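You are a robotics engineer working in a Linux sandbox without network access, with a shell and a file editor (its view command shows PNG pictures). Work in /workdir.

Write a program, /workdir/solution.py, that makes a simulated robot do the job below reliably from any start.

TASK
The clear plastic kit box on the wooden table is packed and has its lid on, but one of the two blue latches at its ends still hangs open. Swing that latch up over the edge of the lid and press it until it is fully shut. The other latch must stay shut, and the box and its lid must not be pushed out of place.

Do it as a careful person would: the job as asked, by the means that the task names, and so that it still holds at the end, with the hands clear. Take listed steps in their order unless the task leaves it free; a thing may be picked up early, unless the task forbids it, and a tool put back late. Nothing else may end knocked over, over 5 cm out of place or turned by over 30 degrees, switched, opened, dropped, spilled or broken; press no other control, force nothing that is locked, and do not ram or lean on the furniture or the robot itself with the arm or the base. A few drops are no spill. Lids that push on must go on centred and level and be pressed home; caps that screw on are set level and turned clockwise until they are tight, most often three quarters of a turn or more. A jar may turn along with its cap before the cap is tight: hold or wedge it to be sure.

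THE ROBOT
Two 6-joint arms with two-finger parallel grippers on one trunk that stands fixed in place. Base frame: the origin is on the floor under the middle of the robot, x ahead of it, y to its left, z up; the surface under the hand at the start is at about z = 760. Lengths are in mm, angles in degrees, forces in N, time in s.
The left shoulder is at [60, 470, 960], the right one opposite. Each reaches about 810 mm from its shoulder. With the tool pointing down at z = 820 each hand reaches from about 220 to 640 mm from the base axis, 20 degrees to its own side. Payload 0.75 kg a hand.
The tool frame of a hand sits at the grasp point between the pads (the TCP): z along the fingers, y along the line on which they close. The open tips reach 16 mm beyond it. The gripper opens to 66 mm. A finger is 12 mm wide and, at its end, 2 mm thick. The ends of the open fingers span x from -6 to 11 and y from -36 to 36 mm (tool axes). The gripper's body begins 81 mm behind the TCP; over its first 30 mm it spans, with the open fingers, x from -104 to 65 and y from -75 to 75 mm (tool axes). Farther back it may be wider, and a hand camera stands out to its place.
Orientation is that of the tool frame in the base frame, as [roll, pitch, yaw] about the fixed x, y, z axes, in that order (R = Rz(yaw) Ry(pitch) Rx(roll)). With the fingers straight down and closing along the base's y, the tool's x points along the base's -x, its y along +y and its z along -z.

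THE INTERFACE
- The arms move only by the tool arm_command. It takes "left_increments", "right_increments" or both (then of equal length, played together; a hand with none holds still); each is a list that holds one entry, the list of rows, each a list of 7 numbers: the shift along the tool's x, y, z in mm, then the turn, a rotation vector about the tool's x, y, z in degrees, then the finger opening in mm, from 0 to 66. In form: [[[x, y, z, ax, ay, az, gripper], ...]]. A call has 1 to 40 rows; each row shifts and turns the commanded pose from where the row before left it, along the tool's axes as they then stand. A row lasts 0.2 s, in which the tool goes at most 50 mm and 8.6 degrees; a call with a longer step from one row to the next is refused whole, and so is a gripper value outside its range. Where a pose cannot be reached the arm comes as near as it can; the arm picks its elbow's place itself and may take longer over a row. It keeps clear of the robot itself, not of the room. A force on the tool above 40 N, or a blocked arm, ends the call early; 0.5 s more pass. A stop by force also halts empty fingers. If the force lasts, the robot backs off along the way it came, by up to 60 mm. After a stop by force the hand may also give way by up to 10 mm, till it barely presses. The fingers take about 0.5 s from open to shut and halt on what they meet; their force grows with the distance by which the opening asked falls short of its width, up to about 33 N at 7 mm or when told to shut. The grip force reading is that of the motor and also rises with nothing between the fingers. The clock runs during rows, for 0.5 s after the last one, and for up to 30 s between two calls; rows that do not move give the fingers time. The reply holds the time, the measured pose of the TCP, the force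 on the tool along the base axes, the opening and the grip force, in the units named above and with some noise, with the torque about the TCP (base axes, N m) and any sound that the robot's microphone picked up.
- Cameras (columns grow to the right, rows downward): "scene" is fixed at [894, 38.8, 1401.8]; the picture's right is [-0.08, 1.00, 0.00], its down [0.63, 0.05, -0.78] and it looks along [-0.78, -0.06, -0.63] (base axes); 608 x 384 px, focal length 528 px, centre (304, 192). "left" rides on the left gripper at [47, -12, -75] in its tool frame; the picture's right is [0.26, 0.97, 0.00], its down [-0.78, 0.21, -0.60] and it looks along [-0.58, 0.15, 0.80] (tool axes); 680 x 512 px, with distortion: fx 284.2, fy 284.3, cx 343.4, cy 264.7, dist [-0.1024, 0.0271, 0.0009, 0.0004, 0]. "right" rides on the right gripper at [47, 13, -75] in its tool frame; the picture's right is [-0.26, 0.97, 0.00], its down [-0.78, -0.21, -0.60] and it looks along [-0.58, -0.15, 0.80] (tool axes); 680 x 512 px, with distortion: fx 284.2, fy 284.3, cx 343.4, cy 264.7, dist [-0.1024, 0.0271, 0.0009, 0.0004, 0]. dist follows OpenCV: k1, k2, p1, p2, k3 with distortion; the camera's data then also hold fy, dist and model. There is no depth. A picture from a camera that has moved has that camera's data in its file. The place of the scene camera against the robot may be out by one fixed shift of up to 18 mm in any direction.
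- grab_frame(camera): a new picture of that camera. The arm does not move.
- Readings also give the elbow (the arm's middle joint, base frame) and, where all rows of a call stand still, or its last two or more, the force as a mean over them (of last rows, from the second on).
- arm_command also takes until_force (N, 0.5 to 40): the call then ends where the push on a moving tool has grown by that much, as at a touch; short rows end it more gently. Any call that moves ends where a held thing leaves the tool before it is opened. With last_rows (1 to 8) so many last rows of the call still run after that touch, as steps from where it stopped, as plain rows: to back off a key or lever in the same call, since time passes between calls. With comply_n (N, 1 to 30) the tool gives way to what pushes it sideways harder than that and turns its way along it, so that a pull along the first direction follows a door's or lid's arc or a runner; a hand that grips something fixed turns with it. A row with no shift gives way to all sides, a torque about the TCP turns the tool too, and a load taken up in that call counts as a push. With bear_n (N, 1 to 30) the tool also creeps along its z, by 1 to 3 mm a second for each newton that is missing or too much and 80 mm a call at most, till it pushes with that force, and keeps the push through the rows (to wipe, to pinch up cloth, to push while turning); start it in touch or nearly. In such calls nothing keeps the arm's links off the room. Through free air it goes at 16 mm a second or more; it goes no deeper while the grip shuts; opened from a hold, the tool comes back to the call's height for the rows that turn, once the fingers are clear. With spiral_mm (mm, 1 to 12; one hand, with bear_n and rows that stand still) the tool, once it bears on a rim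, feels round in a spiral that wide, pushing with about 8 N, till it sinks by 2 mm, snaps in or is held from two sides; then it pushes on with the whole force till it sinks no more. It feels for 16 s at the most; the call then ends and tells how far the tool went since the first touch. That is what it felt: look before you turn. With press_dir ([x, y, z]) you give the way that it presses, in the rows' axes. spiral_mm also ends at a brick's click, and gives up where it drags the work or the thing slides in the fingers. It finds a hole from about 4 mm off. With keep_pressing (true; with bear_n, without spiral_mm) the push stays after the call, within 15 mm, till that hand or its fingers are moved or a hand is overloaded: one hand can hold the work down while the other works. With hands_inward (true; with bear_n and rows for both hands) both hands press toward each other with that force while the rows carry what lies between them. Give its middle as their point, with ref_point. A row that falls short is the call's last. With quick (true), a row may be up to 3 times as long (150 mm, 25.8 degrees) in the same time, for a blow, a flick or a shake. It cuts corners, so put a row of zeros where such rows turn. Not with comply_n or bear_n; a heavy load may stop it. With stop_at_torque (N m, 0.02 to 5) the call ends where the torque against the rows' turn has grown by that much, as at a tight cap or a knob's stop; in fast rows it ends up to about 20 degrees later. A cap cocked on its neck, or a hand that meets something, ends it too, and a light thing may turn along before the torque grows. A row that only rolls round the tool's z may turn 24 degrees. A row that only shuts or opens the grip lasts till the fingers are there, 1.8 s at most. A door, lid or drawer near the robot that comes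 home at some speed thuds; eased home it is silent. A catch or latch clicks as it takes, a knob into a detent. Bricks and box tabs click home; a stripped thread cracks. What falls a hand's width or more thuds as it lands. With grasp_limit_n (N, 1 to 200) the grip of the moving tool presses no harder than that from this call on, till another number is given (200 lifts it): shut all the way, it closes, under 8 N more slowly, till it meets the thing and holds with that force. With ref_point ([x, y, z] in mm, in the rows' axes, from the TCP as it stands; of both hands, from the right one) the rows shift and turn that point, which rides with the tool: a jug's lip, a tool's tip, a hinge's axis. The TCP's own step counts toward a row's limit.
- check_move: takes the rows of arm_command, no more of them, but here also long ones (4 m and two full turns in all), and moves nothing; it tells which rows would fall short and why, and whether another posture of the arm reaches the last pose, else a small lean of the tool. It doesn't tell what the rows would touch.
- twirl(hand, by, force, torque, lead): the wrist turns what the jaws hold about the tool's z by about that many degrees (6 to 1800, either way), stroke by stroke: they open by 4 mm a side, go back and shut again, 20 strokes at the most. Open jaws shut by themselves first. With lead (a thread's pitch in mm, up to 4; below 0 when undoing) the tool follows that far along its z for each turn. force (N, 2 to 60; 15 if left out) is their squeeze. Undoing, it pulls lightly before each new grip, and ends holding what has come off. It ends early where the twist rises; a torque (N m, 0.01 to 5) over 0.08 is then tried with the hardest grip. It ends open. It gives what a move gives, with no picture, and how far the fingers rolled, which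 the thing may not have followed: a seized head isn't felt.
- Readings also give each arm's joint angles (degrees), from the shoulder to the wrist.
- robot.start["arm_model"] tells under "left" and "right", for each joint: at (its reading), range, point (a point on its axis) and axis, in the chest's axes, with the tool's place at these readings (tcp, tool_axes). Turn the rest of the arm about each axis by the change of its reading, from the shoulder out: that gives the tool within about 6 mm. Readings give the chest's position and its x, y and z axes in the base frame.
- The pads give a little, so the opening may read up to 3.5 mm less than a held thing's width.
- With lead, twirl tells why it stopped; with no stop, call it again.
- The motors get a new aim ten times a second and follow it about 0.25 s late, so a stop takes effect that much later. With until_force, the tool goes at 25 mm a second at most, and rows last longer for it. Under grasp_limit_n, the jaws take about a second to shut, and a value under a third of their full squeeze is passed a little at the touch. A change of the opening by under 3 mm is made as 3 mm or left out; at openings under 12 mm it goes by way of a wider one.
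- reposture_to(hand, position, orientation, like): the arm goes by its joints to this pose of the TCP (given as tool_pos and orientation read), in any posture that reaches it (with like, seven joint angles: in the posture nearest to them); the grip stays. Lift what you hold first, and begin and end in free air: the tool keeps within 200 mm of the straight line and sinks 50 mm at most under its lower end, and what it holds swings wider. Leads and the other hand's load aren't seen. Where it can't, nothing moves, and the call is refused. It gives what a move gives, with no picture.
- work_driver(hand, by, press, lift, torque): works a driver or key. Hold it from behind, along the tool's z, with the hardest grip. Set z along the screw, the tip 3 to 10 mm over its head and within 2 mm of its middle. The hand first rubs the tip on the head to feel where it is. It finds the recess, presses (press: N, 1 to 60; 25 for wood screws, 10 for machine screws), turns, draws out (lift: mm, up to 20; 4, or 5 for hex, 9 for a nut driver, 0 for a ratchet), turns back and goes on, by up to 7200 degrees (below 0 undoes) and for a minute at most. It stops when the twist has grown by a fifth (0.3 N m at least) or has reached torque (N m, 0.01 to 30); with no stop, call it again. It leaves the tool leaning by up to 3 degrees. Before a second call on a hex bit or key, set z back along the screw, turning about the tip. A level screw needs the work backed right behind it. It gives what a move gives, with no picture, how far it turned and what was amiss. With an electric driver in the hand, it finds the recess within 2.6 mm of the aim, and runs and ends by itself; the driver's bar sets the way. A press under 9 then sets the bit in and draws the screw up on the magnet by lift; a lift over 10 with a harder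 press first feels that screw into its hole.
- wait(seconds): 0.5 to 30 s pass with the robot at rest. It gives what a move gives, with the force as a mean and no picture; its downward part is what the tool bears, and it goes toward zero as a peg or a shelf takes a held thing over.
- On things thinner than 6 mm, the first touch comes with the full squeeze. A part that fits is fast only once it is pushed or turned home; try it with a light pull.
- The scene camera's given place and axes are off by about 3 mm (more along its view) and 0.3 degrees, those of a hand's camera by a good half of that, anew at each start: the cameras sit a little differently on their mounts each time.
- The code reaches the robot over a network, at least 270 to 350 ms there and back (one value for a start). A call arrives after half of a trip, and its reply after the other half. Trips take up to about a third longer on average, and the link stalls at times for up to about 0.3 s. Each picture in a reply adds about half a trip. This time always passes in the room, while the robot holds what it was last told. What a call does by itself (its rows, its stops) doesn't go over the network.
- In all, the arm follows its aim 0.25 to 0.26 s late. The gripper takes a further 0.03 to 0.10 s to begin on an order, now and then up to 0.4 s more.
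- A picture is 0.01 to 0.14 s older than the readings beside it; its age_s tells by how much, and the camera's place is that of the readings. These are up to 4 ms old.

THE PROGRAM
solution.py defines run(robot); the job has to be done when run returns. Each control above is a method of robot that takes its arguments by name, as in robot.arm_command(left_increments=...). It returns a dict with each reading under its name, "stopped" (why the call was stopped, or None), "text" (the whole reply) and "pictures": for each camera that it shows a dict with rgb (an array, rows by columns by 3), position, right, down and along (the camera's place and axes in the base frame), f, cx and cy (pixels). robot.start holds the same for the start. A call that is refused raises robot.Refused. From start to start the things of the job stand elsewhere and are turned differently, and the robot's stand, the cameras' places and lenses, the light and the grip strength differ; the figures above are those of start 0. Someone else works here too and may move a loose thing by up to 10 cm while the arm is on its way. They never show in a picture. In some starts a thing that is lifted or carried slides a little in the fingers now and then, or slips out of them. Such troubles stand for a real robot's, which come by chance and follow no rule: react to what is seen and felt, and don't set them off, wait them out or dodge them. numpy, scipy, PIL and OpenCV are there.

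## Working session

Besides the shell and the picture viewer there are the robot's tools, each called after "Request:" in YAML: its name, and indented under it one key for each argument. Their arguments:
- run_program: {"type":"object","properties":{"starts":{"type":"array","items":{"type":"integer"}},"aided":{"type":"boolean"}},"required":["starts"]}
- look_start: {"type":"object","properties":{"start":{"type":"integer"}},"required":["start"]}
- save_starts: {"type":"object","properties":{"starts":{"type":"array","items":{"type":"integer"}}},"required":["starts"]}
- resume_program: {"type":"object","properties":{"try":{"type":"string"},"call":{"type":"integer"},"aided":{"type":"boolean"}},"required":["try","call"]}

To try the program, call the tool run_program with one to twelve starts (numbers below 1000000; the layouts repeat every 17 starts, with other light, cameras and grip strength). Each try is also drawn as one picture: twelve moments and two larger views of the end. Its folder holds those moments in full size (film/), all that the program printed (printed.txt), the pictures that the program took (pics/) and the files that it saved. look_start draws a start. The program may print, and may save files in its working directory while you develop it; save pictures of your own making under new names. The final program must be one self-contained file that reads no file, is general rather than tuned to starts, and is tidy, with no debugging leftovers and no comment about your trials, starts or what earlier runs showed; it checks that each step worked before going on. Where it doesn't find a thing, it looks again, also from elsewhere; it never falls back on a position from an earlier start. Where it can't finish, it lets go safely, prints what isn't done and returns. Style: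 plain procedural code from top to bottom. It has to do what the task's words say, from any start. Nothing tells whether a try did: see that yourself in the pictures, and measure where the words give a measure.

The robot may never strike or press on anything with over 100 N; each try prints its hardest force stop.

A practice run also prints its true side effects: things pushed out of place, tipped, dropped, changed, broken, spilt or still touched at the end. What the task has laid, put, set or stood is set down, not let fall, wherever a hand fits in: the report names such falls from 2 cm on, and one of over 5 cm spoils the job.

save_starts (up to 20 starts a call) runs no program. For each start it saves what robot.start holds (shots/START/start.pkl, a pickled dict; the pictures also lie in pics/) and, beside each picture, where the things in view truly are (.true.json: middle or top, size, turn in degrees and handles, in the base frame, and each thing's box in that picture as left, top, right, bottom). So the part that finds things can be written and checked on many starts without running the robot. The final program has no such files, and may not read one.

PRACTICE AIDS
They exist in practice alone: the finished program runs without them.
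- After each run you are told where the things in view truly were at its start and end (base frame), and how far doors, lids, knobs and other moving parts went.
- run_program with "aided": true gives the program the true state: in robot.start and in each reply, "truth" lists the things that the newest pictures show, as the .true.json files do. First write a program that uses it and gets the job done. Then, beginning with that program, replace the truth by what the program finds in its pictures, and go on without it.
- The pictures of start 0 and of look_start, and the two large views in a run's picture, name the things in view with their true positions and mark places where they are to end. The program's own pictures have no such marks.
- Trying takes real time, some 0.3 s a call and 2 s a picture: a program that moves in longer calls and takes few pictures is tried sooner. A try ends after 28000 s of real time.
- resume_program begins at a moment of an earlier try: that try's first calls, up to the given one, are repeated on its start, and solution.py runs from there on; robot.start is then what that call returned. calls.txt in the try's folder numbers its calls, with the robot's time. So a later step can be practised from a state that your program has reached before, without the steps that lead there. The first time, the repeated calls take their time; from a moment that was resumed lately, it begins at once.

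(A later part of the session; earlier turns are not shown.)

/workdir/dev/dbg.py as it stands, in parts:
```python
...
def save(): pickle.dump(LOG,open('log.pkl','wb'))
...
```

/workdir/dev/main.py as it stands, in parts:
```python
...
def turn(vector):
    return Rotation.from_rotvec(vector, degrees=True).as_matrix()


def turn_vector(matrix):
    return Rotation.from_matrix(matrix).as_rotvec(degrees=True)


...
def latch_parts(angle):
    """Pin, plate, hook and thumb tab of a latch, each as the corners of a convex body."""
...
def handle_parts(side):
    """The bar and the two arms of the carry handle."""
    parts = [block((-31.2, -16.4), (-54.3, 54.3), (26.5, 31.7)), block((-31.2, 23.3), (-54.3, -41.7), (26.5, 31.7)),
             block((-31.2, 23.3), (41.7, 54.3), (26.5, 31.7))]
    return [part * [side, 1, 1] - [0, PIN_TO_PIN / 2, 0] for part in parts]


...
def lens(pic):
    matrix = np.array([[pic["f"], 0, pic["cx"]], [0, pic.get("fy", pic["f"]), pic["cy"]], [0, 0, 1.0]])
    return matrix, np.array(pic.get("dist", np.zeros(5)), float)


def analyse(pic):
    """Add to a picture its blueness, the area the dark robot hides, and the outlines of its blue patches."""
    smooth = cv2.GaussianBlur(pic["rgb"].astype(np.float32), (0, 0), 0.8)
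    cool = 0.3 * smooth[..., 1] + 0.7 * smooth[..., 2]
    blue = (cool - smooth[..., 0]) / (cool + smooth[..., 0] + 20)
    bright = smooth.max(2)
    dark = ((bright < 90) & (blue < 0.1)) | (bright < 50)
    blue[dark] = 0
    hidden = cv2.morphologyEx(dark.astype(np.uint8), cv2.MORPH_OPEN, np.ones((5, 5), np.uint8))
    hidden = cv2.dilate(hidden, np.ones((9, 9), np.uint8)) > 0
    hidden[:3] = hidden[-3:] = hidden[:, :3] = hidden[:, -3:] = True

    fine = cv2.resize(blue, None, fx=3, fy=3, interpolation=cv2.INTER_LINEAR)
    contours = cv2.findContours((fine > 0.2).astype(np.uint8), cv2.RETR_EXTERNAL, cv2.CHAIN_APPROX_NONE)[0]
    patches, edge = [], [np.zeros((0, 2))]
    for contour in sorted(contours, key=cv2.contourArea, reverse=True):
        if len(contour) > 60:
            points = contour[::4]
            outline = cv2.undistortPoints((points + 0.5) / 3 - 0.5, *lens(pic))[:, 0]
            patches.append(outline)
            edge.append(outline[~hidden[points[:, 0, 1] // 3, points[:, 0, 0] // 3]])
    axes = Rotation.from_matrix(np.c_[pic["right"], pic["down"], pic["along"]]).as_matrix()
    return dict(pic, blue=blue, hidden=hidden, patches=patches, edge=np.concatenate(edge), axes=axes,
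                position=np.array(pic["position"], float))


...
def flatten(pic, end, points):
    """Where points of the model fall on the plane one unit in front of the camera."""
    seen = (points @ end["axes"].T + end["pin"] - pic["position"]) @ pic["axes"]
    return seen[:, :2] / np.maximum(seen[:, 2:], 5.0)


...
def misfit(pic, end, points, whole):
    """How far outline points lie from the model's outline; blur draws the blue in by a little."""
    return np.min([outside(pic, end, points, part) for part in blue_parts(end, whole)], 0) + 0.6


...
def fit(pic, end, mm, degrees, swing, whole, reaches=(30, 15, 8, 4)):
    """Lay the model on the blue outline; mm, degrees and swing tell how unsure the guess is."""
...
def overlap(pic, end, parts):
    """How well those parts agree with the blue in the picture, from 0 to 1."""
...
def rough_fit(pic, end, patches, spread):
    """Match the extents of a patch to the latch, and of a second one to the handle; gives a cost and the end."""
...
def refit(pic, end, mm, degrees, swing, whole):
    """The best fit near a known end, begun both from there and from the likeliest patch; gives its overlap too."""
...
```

View /tmp/ov.png

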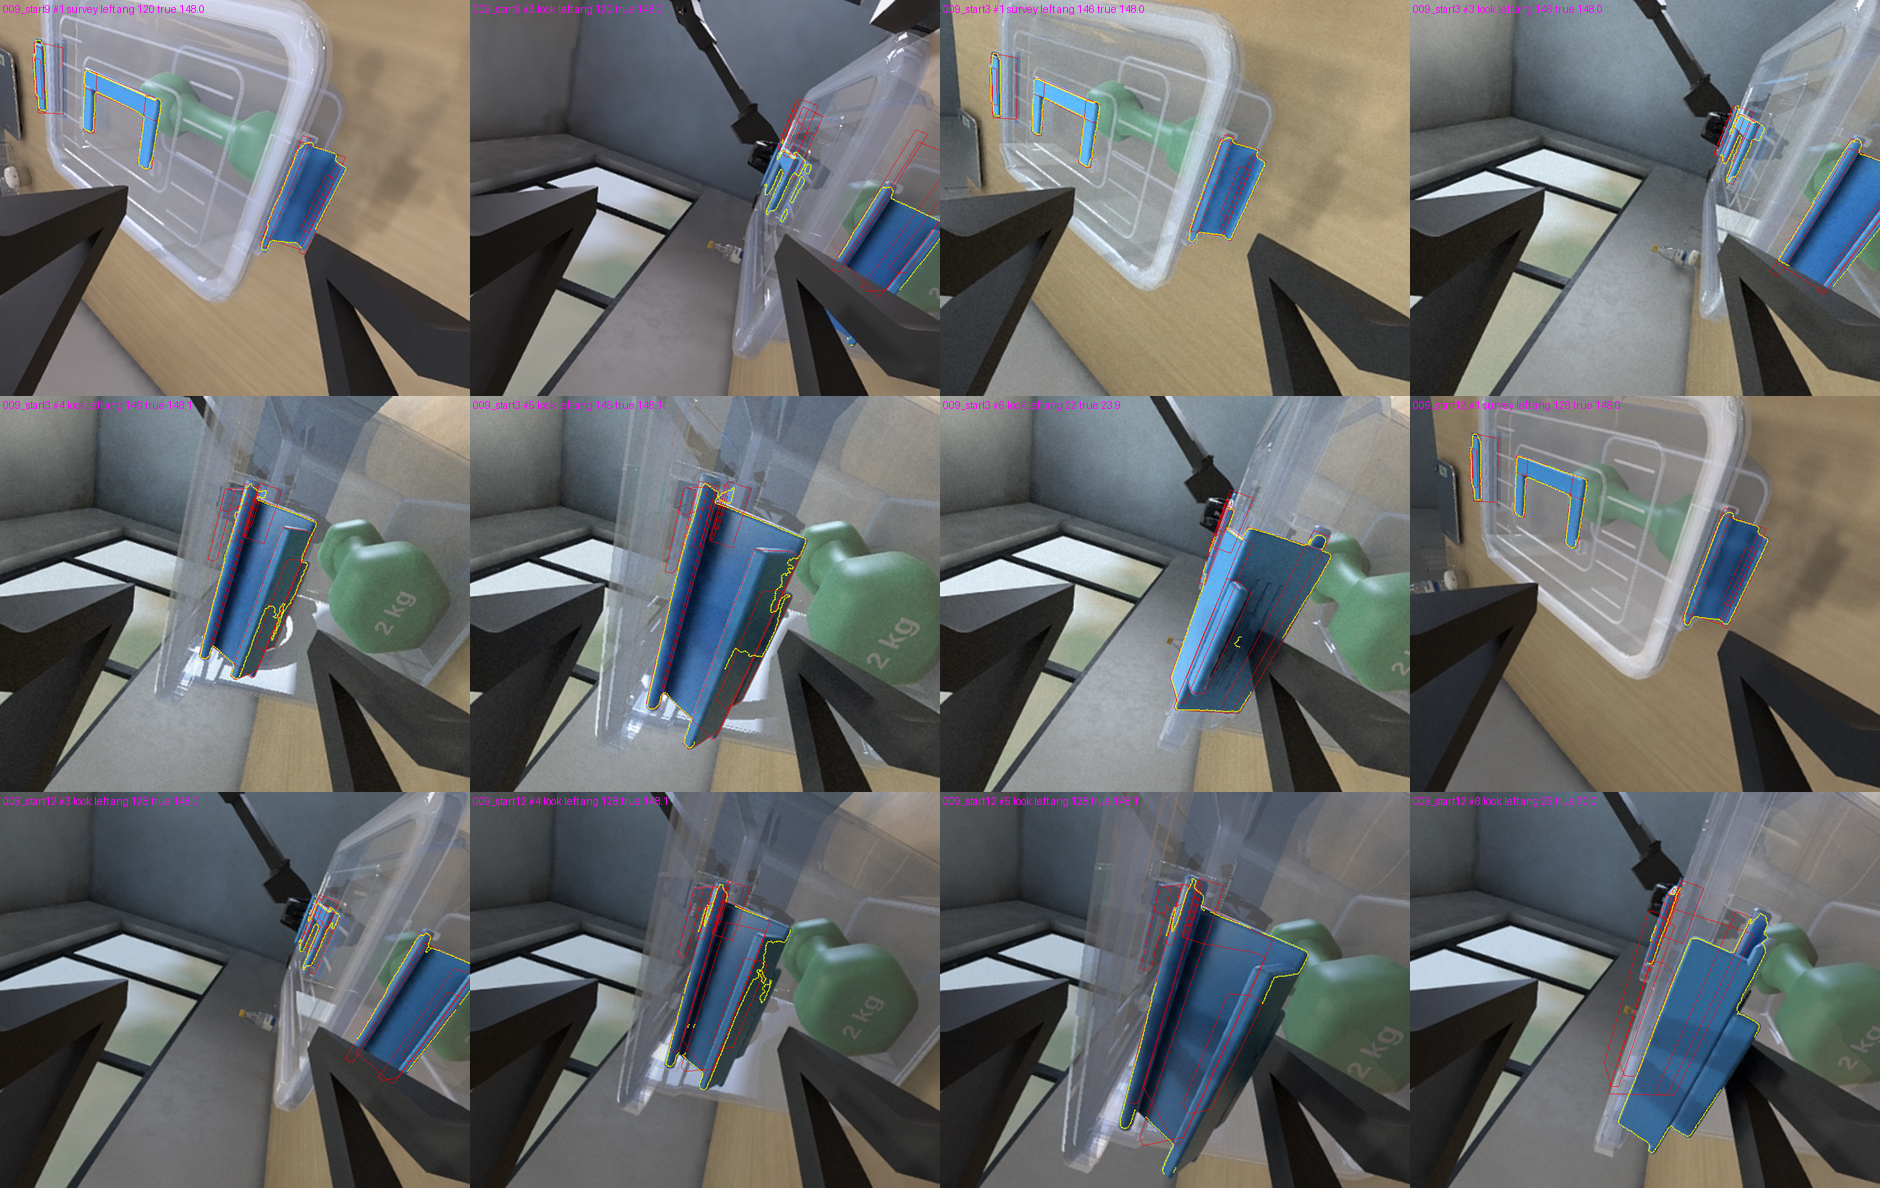

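```bash
cd /workdir && cat > /tmp/t.py <<'EOF'
import sys,pickle,json; sys.path.insert(0,'dev')
from main import *
np.set_printoptions(linewidth=200,suppress=True,precision=1)
MC={'left':np.array([47,-12,-75.]),'right':np.array([47,13,-75.])}
def camR(h):
    s=1 if h=='left' else -1
    return Rotation.from_matrix(np.c_[[.26*s,.97,0],[-.78,.21*s,-.6],[-.58,.15*s,.8]]).as_matrix()
for run,piv in(('008_start4',[470,16,898]),('009_start0',[520,-34,898]),('009_start3',[470,-34,898]),('009_start9',[470,16,898]),('009_start12',[470,-34,898])):
    L=pickle.load(open(f'runs/{run}/log.pkl','rb'));print(run)
    for i,(tag,h,e,p,now) in enumerate(L[:16]):
        if run=='009_start9' and i>7: break
        pic=analyse(p)
        e=dict(e,angle=now);whole=tag=='survey' or h=='right' or (i>0 and L[i-1][1]=='right')
        e=refit(pic,e,25,5 if whole else 1,.01,whole);e=fit(pic,e,5,3 if whole else 1,.01,whole,(8,4))
        A=np.eye(3) if h=='left' else turn([0,0,180]);P=np.array(piv)-([0,0,0] if h=='left' else [0,332,0])
        R=pic['axes']@camR(h).T;tcp=pic['position']-R@MC[h]
        sk=A@e['axes'].T;true=P+sk@(tcp-e['pin'])
        print('  ',i,tag.ljust(6),h[0],'tcp',tcp,'tilt %.0f'%-np.degrees(np.arcsin(R[2,2])),'true-read',true-tcp,'skew',turn_vector(sk),'ov %.2f %.2f'%(overlap(pic,e,latch_parts(now)),overlap(pic,e,handle_parts(e['side']))),now)
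EOF
python3 /tmp/t.py
```

```text
008_start4
   0 survey r tcp [ 444.3 -379.4 1028.2] tilt 44 true-read [ -5.7   4.  -13.1] skew [-4.9  3.1  2.6] ov 0.95 0.93 -0.0
   1 survey l tcp [ 440.7   49.6 1029.5] tilt 45 true-read [-1.6 -0.8  3.1] skew [0.1 3.4 1.3] ov 0.94 0.84 148.0
   2 look   r tcp [ 477.3 -392.7  986.2] tilt 9 true-read [-12.7  15.5 -12.8] skew [-3.4  3.4  5.3] ov 0.96 0.83 -0.0
   3 look   l tcp [487.7 108.8 976.2] tilt -12 true-read [ 2.6 -4.5  8.4] skew [ 2.   3.7 -2.2] ov 0.96 0.40 148.0
   4 look   l tcp [477.2  86.5 880.3] tilt -14 true-read [-1.2  0.4  7.9] skew [ 1.6  4.  -0.7] ov 0.75 0.03 148.1
   5 look   l tcp [471.8  32.7 882. ] tilt -14 true-read [-0.5 -0.4  5.7] skew [ 1.6  3.1 -1.3] ov 0.84 0.24 148.1
   6 look   l tcp [466.9  56.8 937.8] tilt -14 true-read [-1.1 -1.3  5.3] skew [-0.3  2.2  0.4] ov 0.94 0.46 25.5
   7 survey r tcp [ 457.5 -385.  1050.5] tilt 41 true-read [ -6.    4.4 -14.6] skew [-4.8  3.8  2.4] ov 0.95 0.93 -0.0
   8 survey l tcp [ 442.6   71.7 1021.2] tilt 43 true-read [-0.9 -2.7  2.2] skew [-0.4  3.5  1. ] ov 0.95 0.82 -0.0
009_start0
   0 survey r tcp [ 520.5 -425.6 1025.9] tilt 44 true-read [ 6.2  1.7 -2.5] skew [ 0.9  3.4 -3. ] ov 0.96 0.93 -0.0
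   1 survey l tcp [ 522.9   25.8 1031.3] tilt 45 true-read [ 3.2  1.1 -6.8] skew [1.1 2.2 0.9] ov 0.94 0.90 148.0
   2 look   r tcp [ 515.1 -443.3  971.3] tilt 15 true-read [6.5 3.  0.3] skew [ 0.3  4.  -1.6] ov 0.96 0.80 -0.0
   3 look   l tcp [526.6  59.9 989.7] tilt -13 true-read [ 1.7 -5.1 -2. ] skew [-0.3  2.2 -1.9] ov 0.97 0.67 148.0
   4 look   l tcp [523.8  37.  890.6] tilt -11 true-read [ 1.6 -4.9 -1.6] skew [-2.2  3.2 -2.1] ov 0.79 0.22 148.1
   5 look   l tcp [519.6  -9.4 886.4] tilt -11 true-read [ 0.9 -3.8 -0.4] skew [-2.2  1.8 -3.3] ov 0.87 0.30 148.1
   6 look   l tcp [516.   10.7 941.7] tilt -11 true-read [ 0.1 -3.1 -0.3] skew [-0.8  1.5 -1.7] ov 0.94 0.62 33.4
   7 survey r tcp [ 492.6 -431.8 1029.1] tilt 45 true-read [ 8.2  1.  -2.9] skew [ 1.2  3.5 -2.4] ov 0.94 0.91 -0.0
   8 survey l tcp [ 500.3   28.3 1030.3] tilt 46 true-read [ 0.4 -0.2 -6.4] skew [1.  2.6 1.2] ov 0.94 0.88 -0.0
009_start3
   0 survey r tcp [ 449.2 -421.2 1028.4] tilt 44 true-read [ -3.2   5.2 -10.6] skew [-3.4  1.2  1.1] ov 0.95 0.91 -0.0
   1 survey l tcp [ 448.8   31.  1029.7] tilt 45 true-read [-0.5  3.7 -1.1] skew [ 0.6  0.7 -0.3] ov 0.95 0.88 148.0
   2 look   r tcp [ 474.3 -446.3  981.4] tilt 11 true-read [ -7.5  13.8 -10.6] skew [-2.9  1.6  2.3] ov 0.96 0.83 -0.0
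   3 look   l tcp [480.3  53.2 981.1] tilt -13 true-read [-2.8  9.3  3.5] skew [ 1.3  0.4 -1.2] ov 0.94 0.67 148.0
   4 look   l tcp [473.7  21.9 886.6] tilt -13 true-read [-3.2  3.1 -1.5] skew [ 0.3  0.7 -1.3] ov 0.86 0.25 148.1
   5 look   l tcp [474.5 -20.9 889.6] tilt -13 true-read [-3.4  3.7 -2.6] skew [-1.1  0.6 -1.9] ov 0.93 0.35 148.1
   6 look   l tcp [473.5   1.9 936.5] tilt -12 true-read [-3.9  1.6 -2.1] skew [-0.2  0.2  0.4] ov 0.95 0.47 23.9
   7 survey r tcp [ 462.6 -446.1 1039. ] tilt 42 true-read [ -2.7   5.  -11.5] skew [-3.2  1.8  0.7] ov 0.94 0.92 -0.0
   8 survey l tcp [ 456.3   24.6 1029.2] tilt 44 true-read [ 3.1  1.  -2. ] skew [ 0.5  1.2 -0.8] ov 0.95 0.86 -0.0
009_start9
   0 survey r tcp [ 456.6 -388.7 1026. ] tilt 44 true-read [-0.9  4.  -8.1] skew [ 0.1 -0.9  3.8] ov 0.95 0.91 -0.0
   1 survey l tcp [ 455.2   60.7 1033.8] tilt 45 true-read [ -4.9  -1.8 -11.7] skew [3.8 0.2 0.7] ov 0.94 0.86 148.0
   2 look   r tcp [ 467.9 -395.8  976.4] tilt 14 true-read [-2.5  8.6 -4.2] skew [ 0.3 -2.3  2.8] ov 0.95 0.85 -0.0
   3 look   l tcp [484.8 103.7 984.6] tilt -17 true-read [-22.3  22.5   2.5] skew [ 3.8  2.2 -5.4] ov 0.87 0.33 148.0
   4 survey r tcp [ 454.8 -387.4 1028.6] tilt 45 true-read [-0.8  3.5 -8.1] skew [-0.1 -0.9  3.8] ov 0.95 0.93 -0.0
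   5 survey l tcp [ 477.4   67.3 1028.7] tilt 45 true-read [ -4.3  -2.5 -12.1] skew [4.  0.4 0.8] ov 0.94 0.88 148.1
   6 look   r tcp [ 470.1 -400.   976.5] tilt 15 true-read [-2.5  8.4 -4. ] skew [ 0.1 -2.3  2.7] ov 0.95 0.85 -0.0
   7 look   l tcp [484.7 107.9 988.4] tilt -16 true-read [-26.6 -23.3 -21.3] skew [ 1.9  0.5 -1.3] ov 0.90 0.48 148.1
009_start12
   0 survey r tcp [ 462.1 -428.7 1026. ] tilt 44 true-read [-0.7  2.6 -7.3] skew [-2.9  1.   2.6] ov 0.94 0.86 -0.0
   1 survey l tcp [ 464.1   23.1 1029.3] tilt 45 true-read [-0.4 -2.3 -0.5] skew [-0.4 -1.   0. ] ov 0.93 0.90 148.0
   2 look   r tcp [ 468.4 -440.5  978.9] tilt 12 true-read [-4.3  9.  -6.6] skew [-2.   0.3  3.5] ov 0.96 0.79 -0.0
   3 look   l tcp [479.4  58.3 977.6] tilt -12 true-read [-7.7 -8.  -7.8] skew [ 0.6 -1.1  0.7] ov 0.96 0.66 148.0
   4 look   l tcp [475.3  21.7 892.9] tilt -12 true-read [-6.9 -4.8 -6.7] skew [-0.5 -0.5 -0.3] ov 0.78 0.34 148.1
   5 look   l tcp [478.3 -24.9 897.7] tilt -12 true-read [-7.3 -3.3 -4.9] skew [-1.6 -1.1 -1.7] ov 0.94 0.32 148.1
   6 look   l tcp [478.1  -5.1 925.8] tilt -10 true-read [-5.7 -6.8 -5. ] skew [ 2.3 -0.6  1.8] ov 0.95 0.29 70.0
   7 survey r tcp [ 463.2 -432.6 1028.2] tilt 45 true-read [-0.6  2.4 -9.6] skew [-2.5  0.9  2.7] ov 0.92 0.86 -0.0
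   8 survey l tcp [ 463.1   20.2 1031.4] tilt 45 true-read [-1.2 -2.4 -1.3] skew [-0.5 -1.1  0.1] ov 0.95 0.89 58.9
   9 look   r tcp [ 469.4 -442.2  984.7] tilt 13 true-read [-4.2  8.  -6.1] skew [-2.4  0.4  3.5] ov 0.96 0.79 -0.0
   10 look   l tcp [479.8  61.6 980.3] tilt -12 true-read [ -5.2 -10.3  -9.3] skew [-0.  -0.5  0. ] ov 0.94 0.51 59.0
   11 look   l tcp [474.8  44.7 931.7] tilt -12 true-read [-6.5  2.3 -5.3] skew [ 1.1  0.6 -1. ] ov 0.93 0.69 59.1
   12 look   l tcp [476.4   8.6 927.6] tilt -11 true-read [-6.3 -5.1 -4.6] skew [ 1.8 -0.1 -1. ] ov 0.95 0.69 59.2
   13 look   l tcp [475.5   8.7 946.5] tilt -11 true-read [-6.9 -5.6 -5.3] skew [-0.1 -1.   1.1] ov 0.96 0.47 24.7
   14 survey r tcp [ 458.8 -438.9 1037.6] tilt 43 true-read [-0.4  1.7 -8. ] skew [-2.8  1.3  2.8] ov 0.93 0.85 -0.0
   15 survey l tcp [ 460.9   30.1 1033.5] tilt 45 true-read [-0.5 -4.  -1.3] skew [-0.4 -0.9  0. ] ov 0.94 0.90 -0.0
```

```bash
cd /workdir && cat > /tmp/t.py <<'EOF'
import sys,pickle,json; sys.path.insert(0,'dev')
from main import *
from PIL import Image
T=[]
for run,i in(('009_start12',4),('009_start12',5),('009_start3',5),('009_start0',5),('008_start4',4),('009_start9',3)):
    p=pickle.load(open(f'runs/{run}/log.pkl','rb'))[i][3]
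    s=cv2.GaussianBlur(p['rgb'].astype(np.float32),(0,0),.8);cool=.3*s[...,1]+.7*s[...,2]
    b=(cool-s[...,0])/(cool+s[...,0]+20)
    bl=cv2.applyColorMap(np.clip((b+.1)/.7*255,0,255).astype(np.uint8),cv2.COLORMAP_JET)[...,::-1]
    pic=analyse(p);m=np.dstack([b>.2,b>.13,pic['hidden']]).astype(np.uint8)*255
    T.append(np.vstack([x[20:400,240:560] for x in(np.clip((p['rgb']/255.)**.7*255,0,255).astype(np.uint8),bl,m)]))
    print(run,'finger',s[400:440,60:100].mean((0,1)),s[300:330,480:500].mean((0,1)),'b',np.percentile(b[pic['hidden']],[50,99,99.9]))
Image.fromarray(np.hstack(T)).save('/tmp/m.png')
EOF
python3 /tmp/t.py
```

```text
009_start12 finger [22.991478 18.860703 13.598567] [66.54068  62.03968  57.155727] b [-0.00481658  0.35015699  0.48665188]
009_start12 finger [24.473278 20.542444 15.865487] [66.8305   64.68668  63.965767] b [-0.00268595  0.41152246  0.51620273]
009_start3 finger [30.372715 27.619696 21.935362] [75.097046 76.35323  76.76152 ] b [-0.0025762   0.09789923  0.46922051]
009_start0 finger [34.253334 29.973106 26.40366 ] [76.662575 71.91777  69.95157 ] b [-0.03782507  0.10240216  0.49898592]
008_start4 finger [35.606167 30.585312 23.851896] [99.353645 92.11248  81.46215 ] b [-0.02555908  0.07142318  0.09360284]
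009_start9 finger [25.794695 21.943438 18.705614] [53.83505 63.20658 77.91926] b [-0.01492997  0.09074085  0.38613894]
```

View /tmp/m.png

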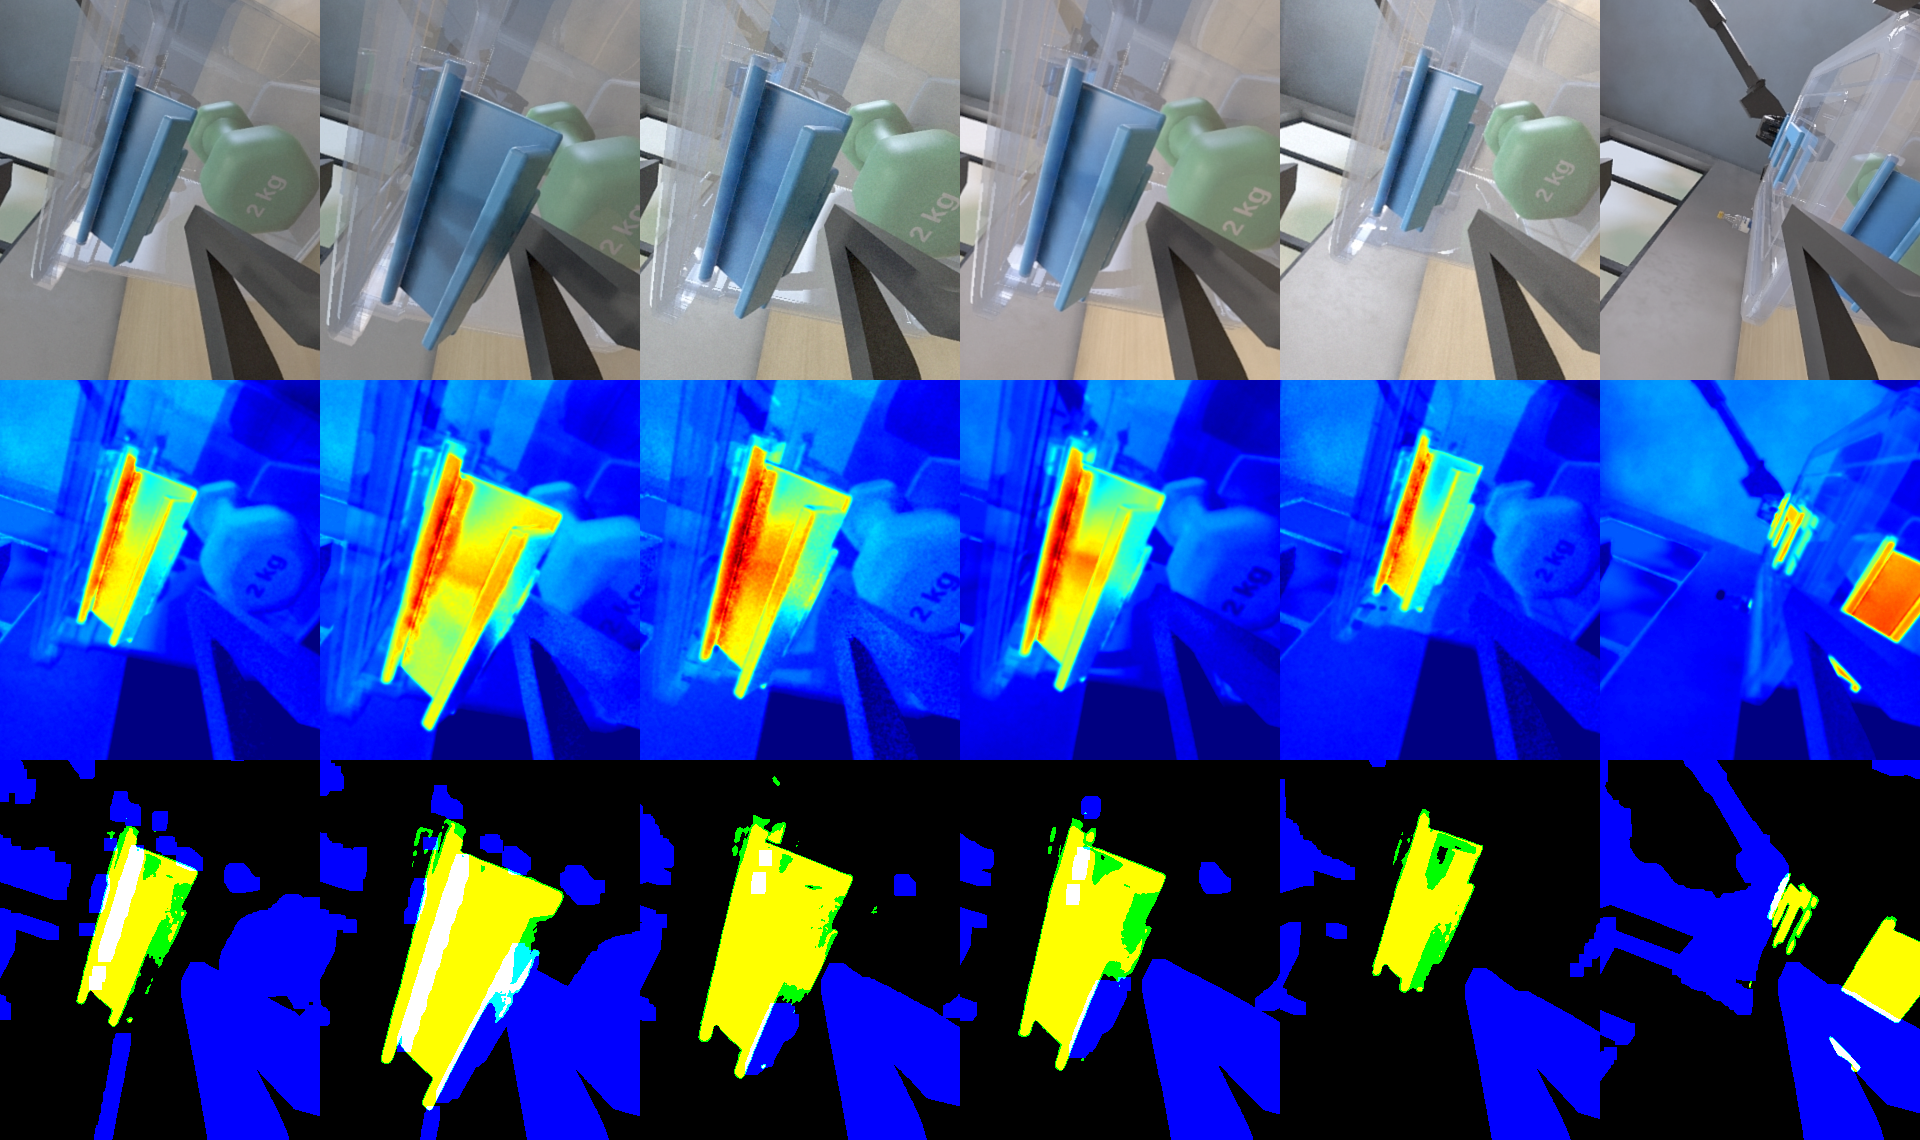

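```bash
cd /workdir && python3 - <<'EOF'
s=open('dev/main.py').read()
a=s.index('    bright = smooth.max(2)');b=s.index('    hidden[:3] = hidden')
s=s[:a]+'''    dark = ((smooth.max(2) < 90) & (blue < 0.12)).astype(np.uint8)
    _, labels, stats, _ = cv2.connectedComponentsWithStats(cv2.morphologyEx(dark, cv2.MORPH_OPEN, np.ones((7, 7))))
    hidden = ((labels > 0) & (stats[labels, cv2.CC_STAT_AREA] > 4000)).astype(np.uint8)
    hidden = cv2.dilate(hidden, np.ones((9, 9))) > 0
'''+s[b:]
open('dev/main.py','w').write(s)
EOF
cat > /tmp/t.py <<'EOF'
import sys,pickle,json; sys.path.insert(0,'dev')
from main import *
np.set_printoptions(linewidth=200,suppress=True,precision=1)
def cost(pic,e):
    P=pic['edge'];m=misfit(pic,e,P,False);return (np.abs(m)<1.2).sum()
for run,I in(('008_start4',(4,5,6)),('009_start0',(4,5,6)),('009_start3',(4,5,6)),('009_start12',(4,5,6,11,12,13))):
    L=pickle.load(open(f'runs/{run}/log.pkl','rb'));print(run)
    for i in I:
        tag,h,e,p,now=L[i];pic=analyse(p);e=dict(e,axes=L[1][2]['axes'])
        out=[]
        for a in (now-30,now-15,now,now+12):
            g=rough_fit(pic,dict(e,angle=a),[pic['patches'][0]],[10]*3+[.1]*3+[.1])[1]
            f=fit(pic,g,10,2,15,False,(15,8,4));out.append('%3.0f->%3.0f %s rot%s ov%.2f n%d'%(a,f['angle'],f['pin'],turn_vector(f['axes']),overlap(pic,f,latch_parts(f['angle'])),cost(pic,f)))
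        print(' ',i,now);print('     '+'\n     '.join(out))
EOF
python3 /tmp/t.py
```

```text
008_start4
  4 148.1
     118->128 [471.2  13.5 892. ] rot[-0.5 -4.   0.6] ov0.75 n179
     133->134 [471.6  13.3 892.1] rot[-0.3 -4.2 -1. ] ov0.78 n192
     148->145 [471.4  15.  891.9] rot[-0.2 -4.1 -0.3] ov0.77 n191
     160->155 [471.3  17.  891.5] rot[-0.2 -4.  -0.2] ov0.75 n185
  5 148.1
     118->123 [468.7  14.8 892.8] rot[-0.3 -4.2 -1.3] ov0.73 n152
     133->145 [470.4  15.3 893. ] rot[-0.5 -3.   1.8] ov0.80 n301
     148->145 [470.4  15.3 893. ] rot[-0.3 -3.   1.8] ov0.80 n302
     160->152 [470.2  17.6 892.4] rot[-0.2 -3.2  0.8] ov0.76 n235
  6 25.5
      -4->  7 [470.5  30.2 896.8] rot[-0.4 -2.2 -4.3] ov0.83 n141
      10->  8 [470.4  29.8 896.7] rot[-0.2 -2.1 -4.4] ov0.84 n145
      26-> 24 [472.6  17.7 892.6] rot[-0.2 -2.2 -0.5] ov0.94 n274
      38-> 24 [472.5  17.7 892.6] rot[-0.  -2.2 -0.5] ov0.93 n273
009_start0
  4 148.1
     118->126 [520.5 -31.1 897.3] rot[-1.1 -2.6  0.6] ov0.81 n174
     133->137 [520.5 -30.1 897.3] rot[-1.  -2.5  0.7] ov0.84 n182
     148->144 [520.6 -28.8 897.3] rot[-0.9 -1.9  0.7] ov0.83 n192
     160->154 [520.6 -27.  897.1] rot[-0.8 -1.9  0.3] ov0.81 n176
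  5 148.1
     118->143 [519.8 -30.4 897.6] rot[-1.4 -2.   2.7] ov0.80 n249
     133->144 [519.8 -30.2 897.6] rot[-1.2 -1.9  2.6] ov0.80 n251
     148->145 [519.8 -30.2 897.6] rot[-0.9 -1.9  2.6] ov0.80 n252
     160->152 [519.5 -27.4 897. ] rot[-0.8 -2.1  1.4] ov0.76 n217
  6 33.4
       3->  6 [522.9 -28.4 896.1] rot[-1.  -0.6  1.6] ov0.90 n165
      18-> 32 [521.9 -30.  898. ] rot[-1.2 -1.4  0.6] ov0.94 n192
      33-> 34 [521.8 -30.  898.2] rot[-0.9 -1.8  0.5] ov0.94 n202
      45-> 40 [521.1 -31.2 899.6] rot[-0.8 -1.4  0.3] ov0.89 n160
009_start3
  4 148.1
     118->128 [474.2 -37.6 899.8] rot[-0.8 -0.8  0.7] ov0.84 n194
     133->140 [474.5 -38.4 900. ] rot[-0.7 -0.6  1.2] ov0.89 n208
     148->146 [474.4 -37.1 899.8] rot[-0.6 -0.6  1.1] ov0.89 n247
     160->156 [474.4 -34.9 899.4] rot[-0.5 -0.7  0.5] ov0.86 n190
  5 148.1
     118->123 [470.8 -37.5 900. ] rot[-0.7 -0.9  0.2] ov0.78 n170
     133->146 [473.9 -37.9 900.2] rot[-0.8 -0.5  1.8] ov0.87 n310
     148->146 [473.9 -37.9 900.2] rot[-0.6 -0.5  1.8] ov0.87 n308
     160->154 [473.6 -35.  899.6] rot[-0.5 -0.7  0.7] ov0.83 n265
  6 23.9
      -6-> 13 [473.7 -32.8 899.9] rot[-0.9  0.2 -0.5] ov0.93 n227
       9-> 23 [473.7 -35.4 899.9] rot[-0.8 -0.1 -0.5] ov0.95 n283
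      24-> 23 [473.7 -35.4 899.9] rot[-0.6 -0.1 -0.5] ov0.95 n283
      36-> 23 [473.7 -35.4 900. ] rot[-0.4 -0.1 -0.5] ov0.95 n283
009_start12
  4 148.1
     118->126 [477.3 -31.3 904.5] rot[-0.   0.9  1.3] ov0.79 n177
     133->143 [477.5 -30.8 904.5] rot[-0.1  0.9  1. ] ov0.83 n196
     148->147 [477.4 -29.7 904.3] rot[0.1 0.8 0.8] ov0.83 n205
     160->147 [477.4 -29.7 904.3] rot[0.3 0.8 0.8] ov0.83 n205
  5 148.1
     118->137 [477.7 -32.3 902.9] rot[-0.2  1.2  2. ] ov0.85 n253
     133->146 [477.6 -30.7 902.7] rot[-0.1  1.2  1.5] ov0.86 n297
     148->146 [477.6 -30.7 902.7] rot[0.2 1.2 1.5] ov0.86 n297
     160->155 [477.4 -27.7 902.2] rot[0.2 1.  0.5] ov0.83 n278
  6 70.0
      40-> 49 [476.5 -25.2 895. ] rot[-0.1  0.3  0.5] ov0.81 n199
      55-> 72 [474.6 -27.8 903.7] rot[-0.2  0.6 -2.1] ov0.95 n327
      70-> 72 [474.7 -27.9 904. ] rot[ 0.   0.6 -2. ] ov0.95 n318
      82-> 82 [475.2 -28.4 908.7] rot[ 0.1  0.5 -0.6] ov0.90 n289
  11 59.1
      29-> 51 [478.3 -32.7 905.6] rot[-0.3 -0.5 -0.2] ov0.87 n139
      44-> 63 [477.1 -30.2 906.1] rot[-0.2 -0.1  0.7] ov0.92 n237
      59-> 63 [477.  -30.2 906.1] rot[-0.  -0.1  0.7] ov0.92 n234
      71-> 64 [477.  -30.1 906.1] rot[ 0.3 -0.1  0.7] ov0.92 n233
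  12 59.2
      29-> 53 [480.7 -37.7 902.1] rot[-0.5  1.7 -0.8] ov0.88 n112
      44-> 63 [477.  -30.3 904.6] rot[-0.1  0.   1.1] ov0.93 n226
      59-> 65 [477.2 -30.9 905.3] rot[0.4 0.  1.5] ov0.92 n221
      71-> 69 [477.2 -31.8 907.3] rot[-0.  -0.3  1.3] ov0.90 n195
  13 24.7
      -5-> 24 [475.4 -28.2 903.2] rot[-0.4  1.1 -1.2] ov0.95 n296
      10-> 25 [475.4 -28.3 903.3] rot[-0.2  1.  -1.3] ov0.95 n293
      25-> 25 [475.4 -28.3 903.3] rot[ 0.1  0.9 -1.3] ov0.95 n295
      37-> 25 [475.4 -28.3 903.3] rot[ 0.3  0.9 -1.3] ov0.95 n296
```

```bash
cd /workdir && cat > /tmp/t.py <<'EOF'
import sys,pickle,json; sys.path.insert(0,'dev')
from main import *
from PIL import Image
np.set_printoptions(linewidth=200,suppress=True,precision=2)
rows=[]
for h in('left','right'):
  R0=[];R1=[]
  for s in(0,3,4,9,12,1,2,5):
    d=pickle.load(open(f'shots/{s}/start.pkl','rb'));p=d['pictures'][h];pic=analyse(p)
    A=Rotation.from_euler('xyz',d[h+'_orientation'],degrees=True).as_matrix();P=np.array(d[h+'_tool_pos'])
    print(h,s,(pic['position']-P)@A,turn_vector(A.T@pic['axes']),p['f'],p['cx'],p['cy'],d[h+'_grip_width'])
    for y,R in((-33,R0),(33,R1)):
        pts=np.array([[x,y,z] for x,z in((0,16),(3,16),(-3,16),(0,0))]);fl=flatten(pic,dict(pin=P,axes=A),pts)
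        u=cv2.projectPoints(np.c_[fl,np.ones(len(fl))],np.zeros(3),np.zeros(3),*lens(pic))[0][:,0]
        c=np.round(u[0]).astype(int);im=cv2.resize(p['rgb'][c[1]-25:c[1]+35,c[0]-30:c[0]+30],None,fx=4,fy=4,interpolation=cv2.INTER_CUBIC)
        im=np.clip((im/255.)**.7*255,0,255).astype(np.uint8)
        for q in u: cv2.circle(im,tuple(int(x) for x in (q-c+[30,25]+.5)*4),2,(255,0,0),-1)
        R.append(im)
  rows+=[np.hstack(R0),np.hstack(R1)]
Image.fromarray(np.vstack(rows)).save('/tmp/m.png')
EOF
python3 /tmp/t.py
```

```text
left 0 [ 47.75 -11.64 -76.93] [-31.14 -24.06  72.4 ] 284.2 343.4 264.7 66.0
left 3 [ 47.01 -13.71 -76.8 ] [-31.2  -23.89  72.46] 284.2 343.4 264.7 66.0
left 4 [ 47.12 -11.65 -76.46] [-31.13 -24.11  72.36] 284.2 343.4 264.7 66.0
left 9 [ 46.33 -12.6  -76.51] [-31.12 -24.01  72.41] 284.2 343.4 264.7 66.0
left 12 [ 47.47 -11.6  -76.41] [-31.22 -23.95  72.44] 284.2 343.4 264.7 66.0
left 1 [ 46.48 -13.01 -76.67] [-31.18 -24.    72.34] 284.2 343.4 264.7 65.9
left 2 [ 47.02 -13.13 -76.56] [-31.18 -23.98  72.47] 284.2 343.4 264.7 65.9
left 5 [ 46.71 -11.88 -76.2 ] [-31.25 -23.85  72.36] 284.2 343.4 264.7 66.0
right 0 [ 48.26  12.62 -74.97] [-25.64 -33.45 100.8 ] 284.2 343.4 264.7 66.0
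right 3 [ 46.53  11.24 -75.18] [-25.72 -33.31 100.82] 284.2 343.4 264.7 66.0
right 4 [ 47.36  13.54 -75.31] [-25.66 -33.45 100.68] 284.2 343.4 264.7 66.0
right 9 [ 46.1   12.69 -75.12] [-25.65 -33.31 100.7 ] 284.2 343.4 264.7 66.0
right 12 [ 47.46  13.28 -75.23] [-25.73 -33.3  100.77] 284.2 343.4 264.7 66.0
right 1 [ 46.32  12.02 -75.01] [-25.71 -33.36 100.73] 284.2 343.4 264.7 65.9
right 2 [ 46.6   12.03 -75.08] [-25.62 -33.35 100.89] 284.2 343.4 264.7 65.9
right 5 [ 46.84  13.26 -75.03] [-25.75 -33.21 100.75] 284.2 343.4 264.7 66.0
```

View /tmp/m.png

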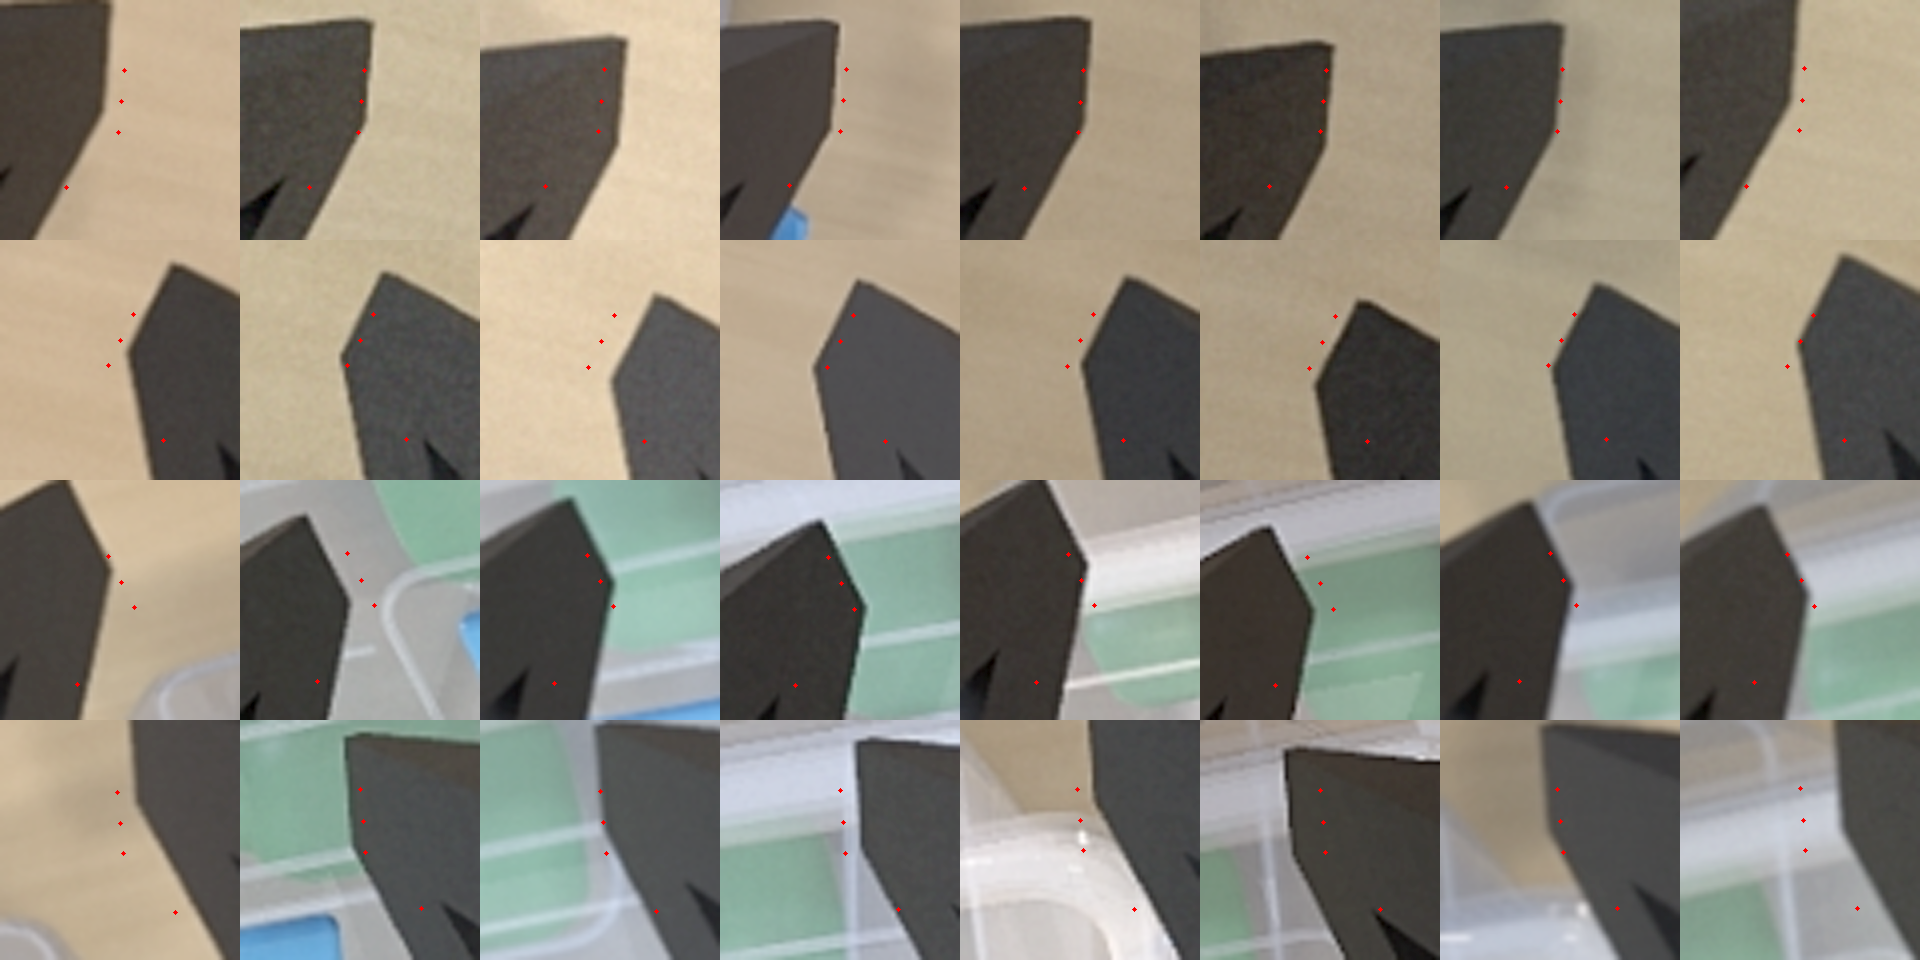

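```bash
cd /workdir && cat > dev/t_tip.py <<'EOF'
import sys,pickle,json; sys.path.insert(0,'dev')
from main import *
from scipy.ndimage import map_coordinates
from scipy.optimize import minimize
np.set_printoptions(linewidth=200,suppress=True,precision=2)
def px(pic,P):
    return cv2.projectPoints(P.reshape(-1,3),np.zeros(3),np.zeros(3),*lens(pic))[0][:,0].reshape(*P.shape[:-1],2)
def samples(m,s):
    A,B,C,D=np.array([[m[0],s*33,2],[m[1],s*33,16],[m[2],s*(33+m[4]),16],[m[2]+1,s*(33+m[3]),4]])
    return [np.linspace(a,b,10)[1:-1] for a,b in((A,B),(B,C),(C,D))]
def score(v,m,T):
    pic,P,A,g=v;tot=0
    for s in(-1,1):
        for seg in samples(m,s):
            c=(seg@A.T+P-pic['position'])@pic['axes'];u=px(pic,c)
            J=np.stack([px(pic,c-A[:,k]@pic['axes'])-u for k in range(3)],-1)
            d=u[-1]-u[0];n=np.array([d[1],-d[0]])/np.linalg.norm(d)*s
            U=u[None]+np.einsum('nij,tj->tni',J,T)
            f=lambda W:map_coordinates(g,[W[...,1],W[...,0]],order=1)
            tot=tot+np.tanh((f(U+n)-f(U-n))/.5).sum(1)
    return tot/48
def view(p,P,o):
    pic=analyse(p);g=np.log(cv2.GaussianBlur(p['rgb'].astype(np.float32).mean(2),(0,0),1)+10)
    return pic,np.array(P),Rotation.from_euler('xyz',o,degrees=True).as_matrix(),g
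G=np.array(list(product(np.arange(-8,8.1,.8),repeat=3)));F=np.array(list(product(np.arange(-.8,.81,.16),repeat=3)))
def best(v,m):
    t=G[np.argmax(score(v,m,G))];s=score(v,m,t+F);return t+F[np.argmax(s)],s.max()
if __name__=='__main__':
  for h in('left','right'):
    V=[]
    for s in range(37):
        d=pickle.load(open(f'shots/{s}/start.pkl','rb'));V.append(view(d['pictures'][h],d[h+'_tool_pos'],d[h+'_orientation']))
    m=np.array([-5,-2,8,6,.3]) if h=='left' else m
    for it in range(3):
        T=np.array([best(v,m)[0] for v in V[:16]])
        m=minimize(lambda m:-sum(score(v,m,t[None])[0] for v,t in zip(V,T)),m,method='Powell',options=dict(xtol=.02,ftol=1e-3)).x
    R=[best(v,m) for v in V];T=np.array([r[0] for r in R])
    print(h,m,'mean',T.mean(0),'sd',T.std(0),'score',np.sort([r[1] for r in R]))
    print(T[[0,3,4,9,12]])
EOF
time python3 dev/t_tip.py
```

```text
left [-4.96 -2.49  7.46 10.34  0.12] mean [-1.34  0.59  1.1 ] sd [1.74 1.09 1.64] score [0.78 0.83 0.83 0.83 0.84 0.85 0.85 0.86 0.86 0.86 0.86 0.86 0.87 0.87 0.87 0.87 0.88 0.88 0.88 0.88 0.88 0.88 0.89 0.89 0.89 0.89 0.9  0.9  0.9  0.9  0.9  0.9  0.91 0.91 0.92 0.92 0.93]
[[-3.52  0.64  3.68]
 [ 0.64  0.16 -2.24]
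 [ 0.32 -1.92  1.6 ]
 [ 0.64  1.28 -0.64]
 [-0.96 -0.48  1.12]]
right [-5.01 -2.65  7.45 10.39 -0.02] mean [-1.7  -0.36  0.21] sd [1.84 1.3  1.91] score [0.81 0.81 0.82 0.83 0.83 0.83 0.83 0.84 0.84 0.85 0.85 0.86 0.87 0.87 0.87 0.87 0.87 0.87 0.88 0.88 0.88 0.88 0.88 0.88 0.88 0.88 0.88 0.88 0.89 0.89 0.89 0.9  0.9  0.91 0.91 0.91 0.92]
[[-5.92 -1.12  2.56]
 [-1.44  1.28  1.44]
 [-1.28 -0.48 -1.44]
 [-0.   -1.44  0.64]
 [-4.48 -1.6   0.32]]
real	0m17.096s
user	0m16.399s
sys	0m0.675s
```

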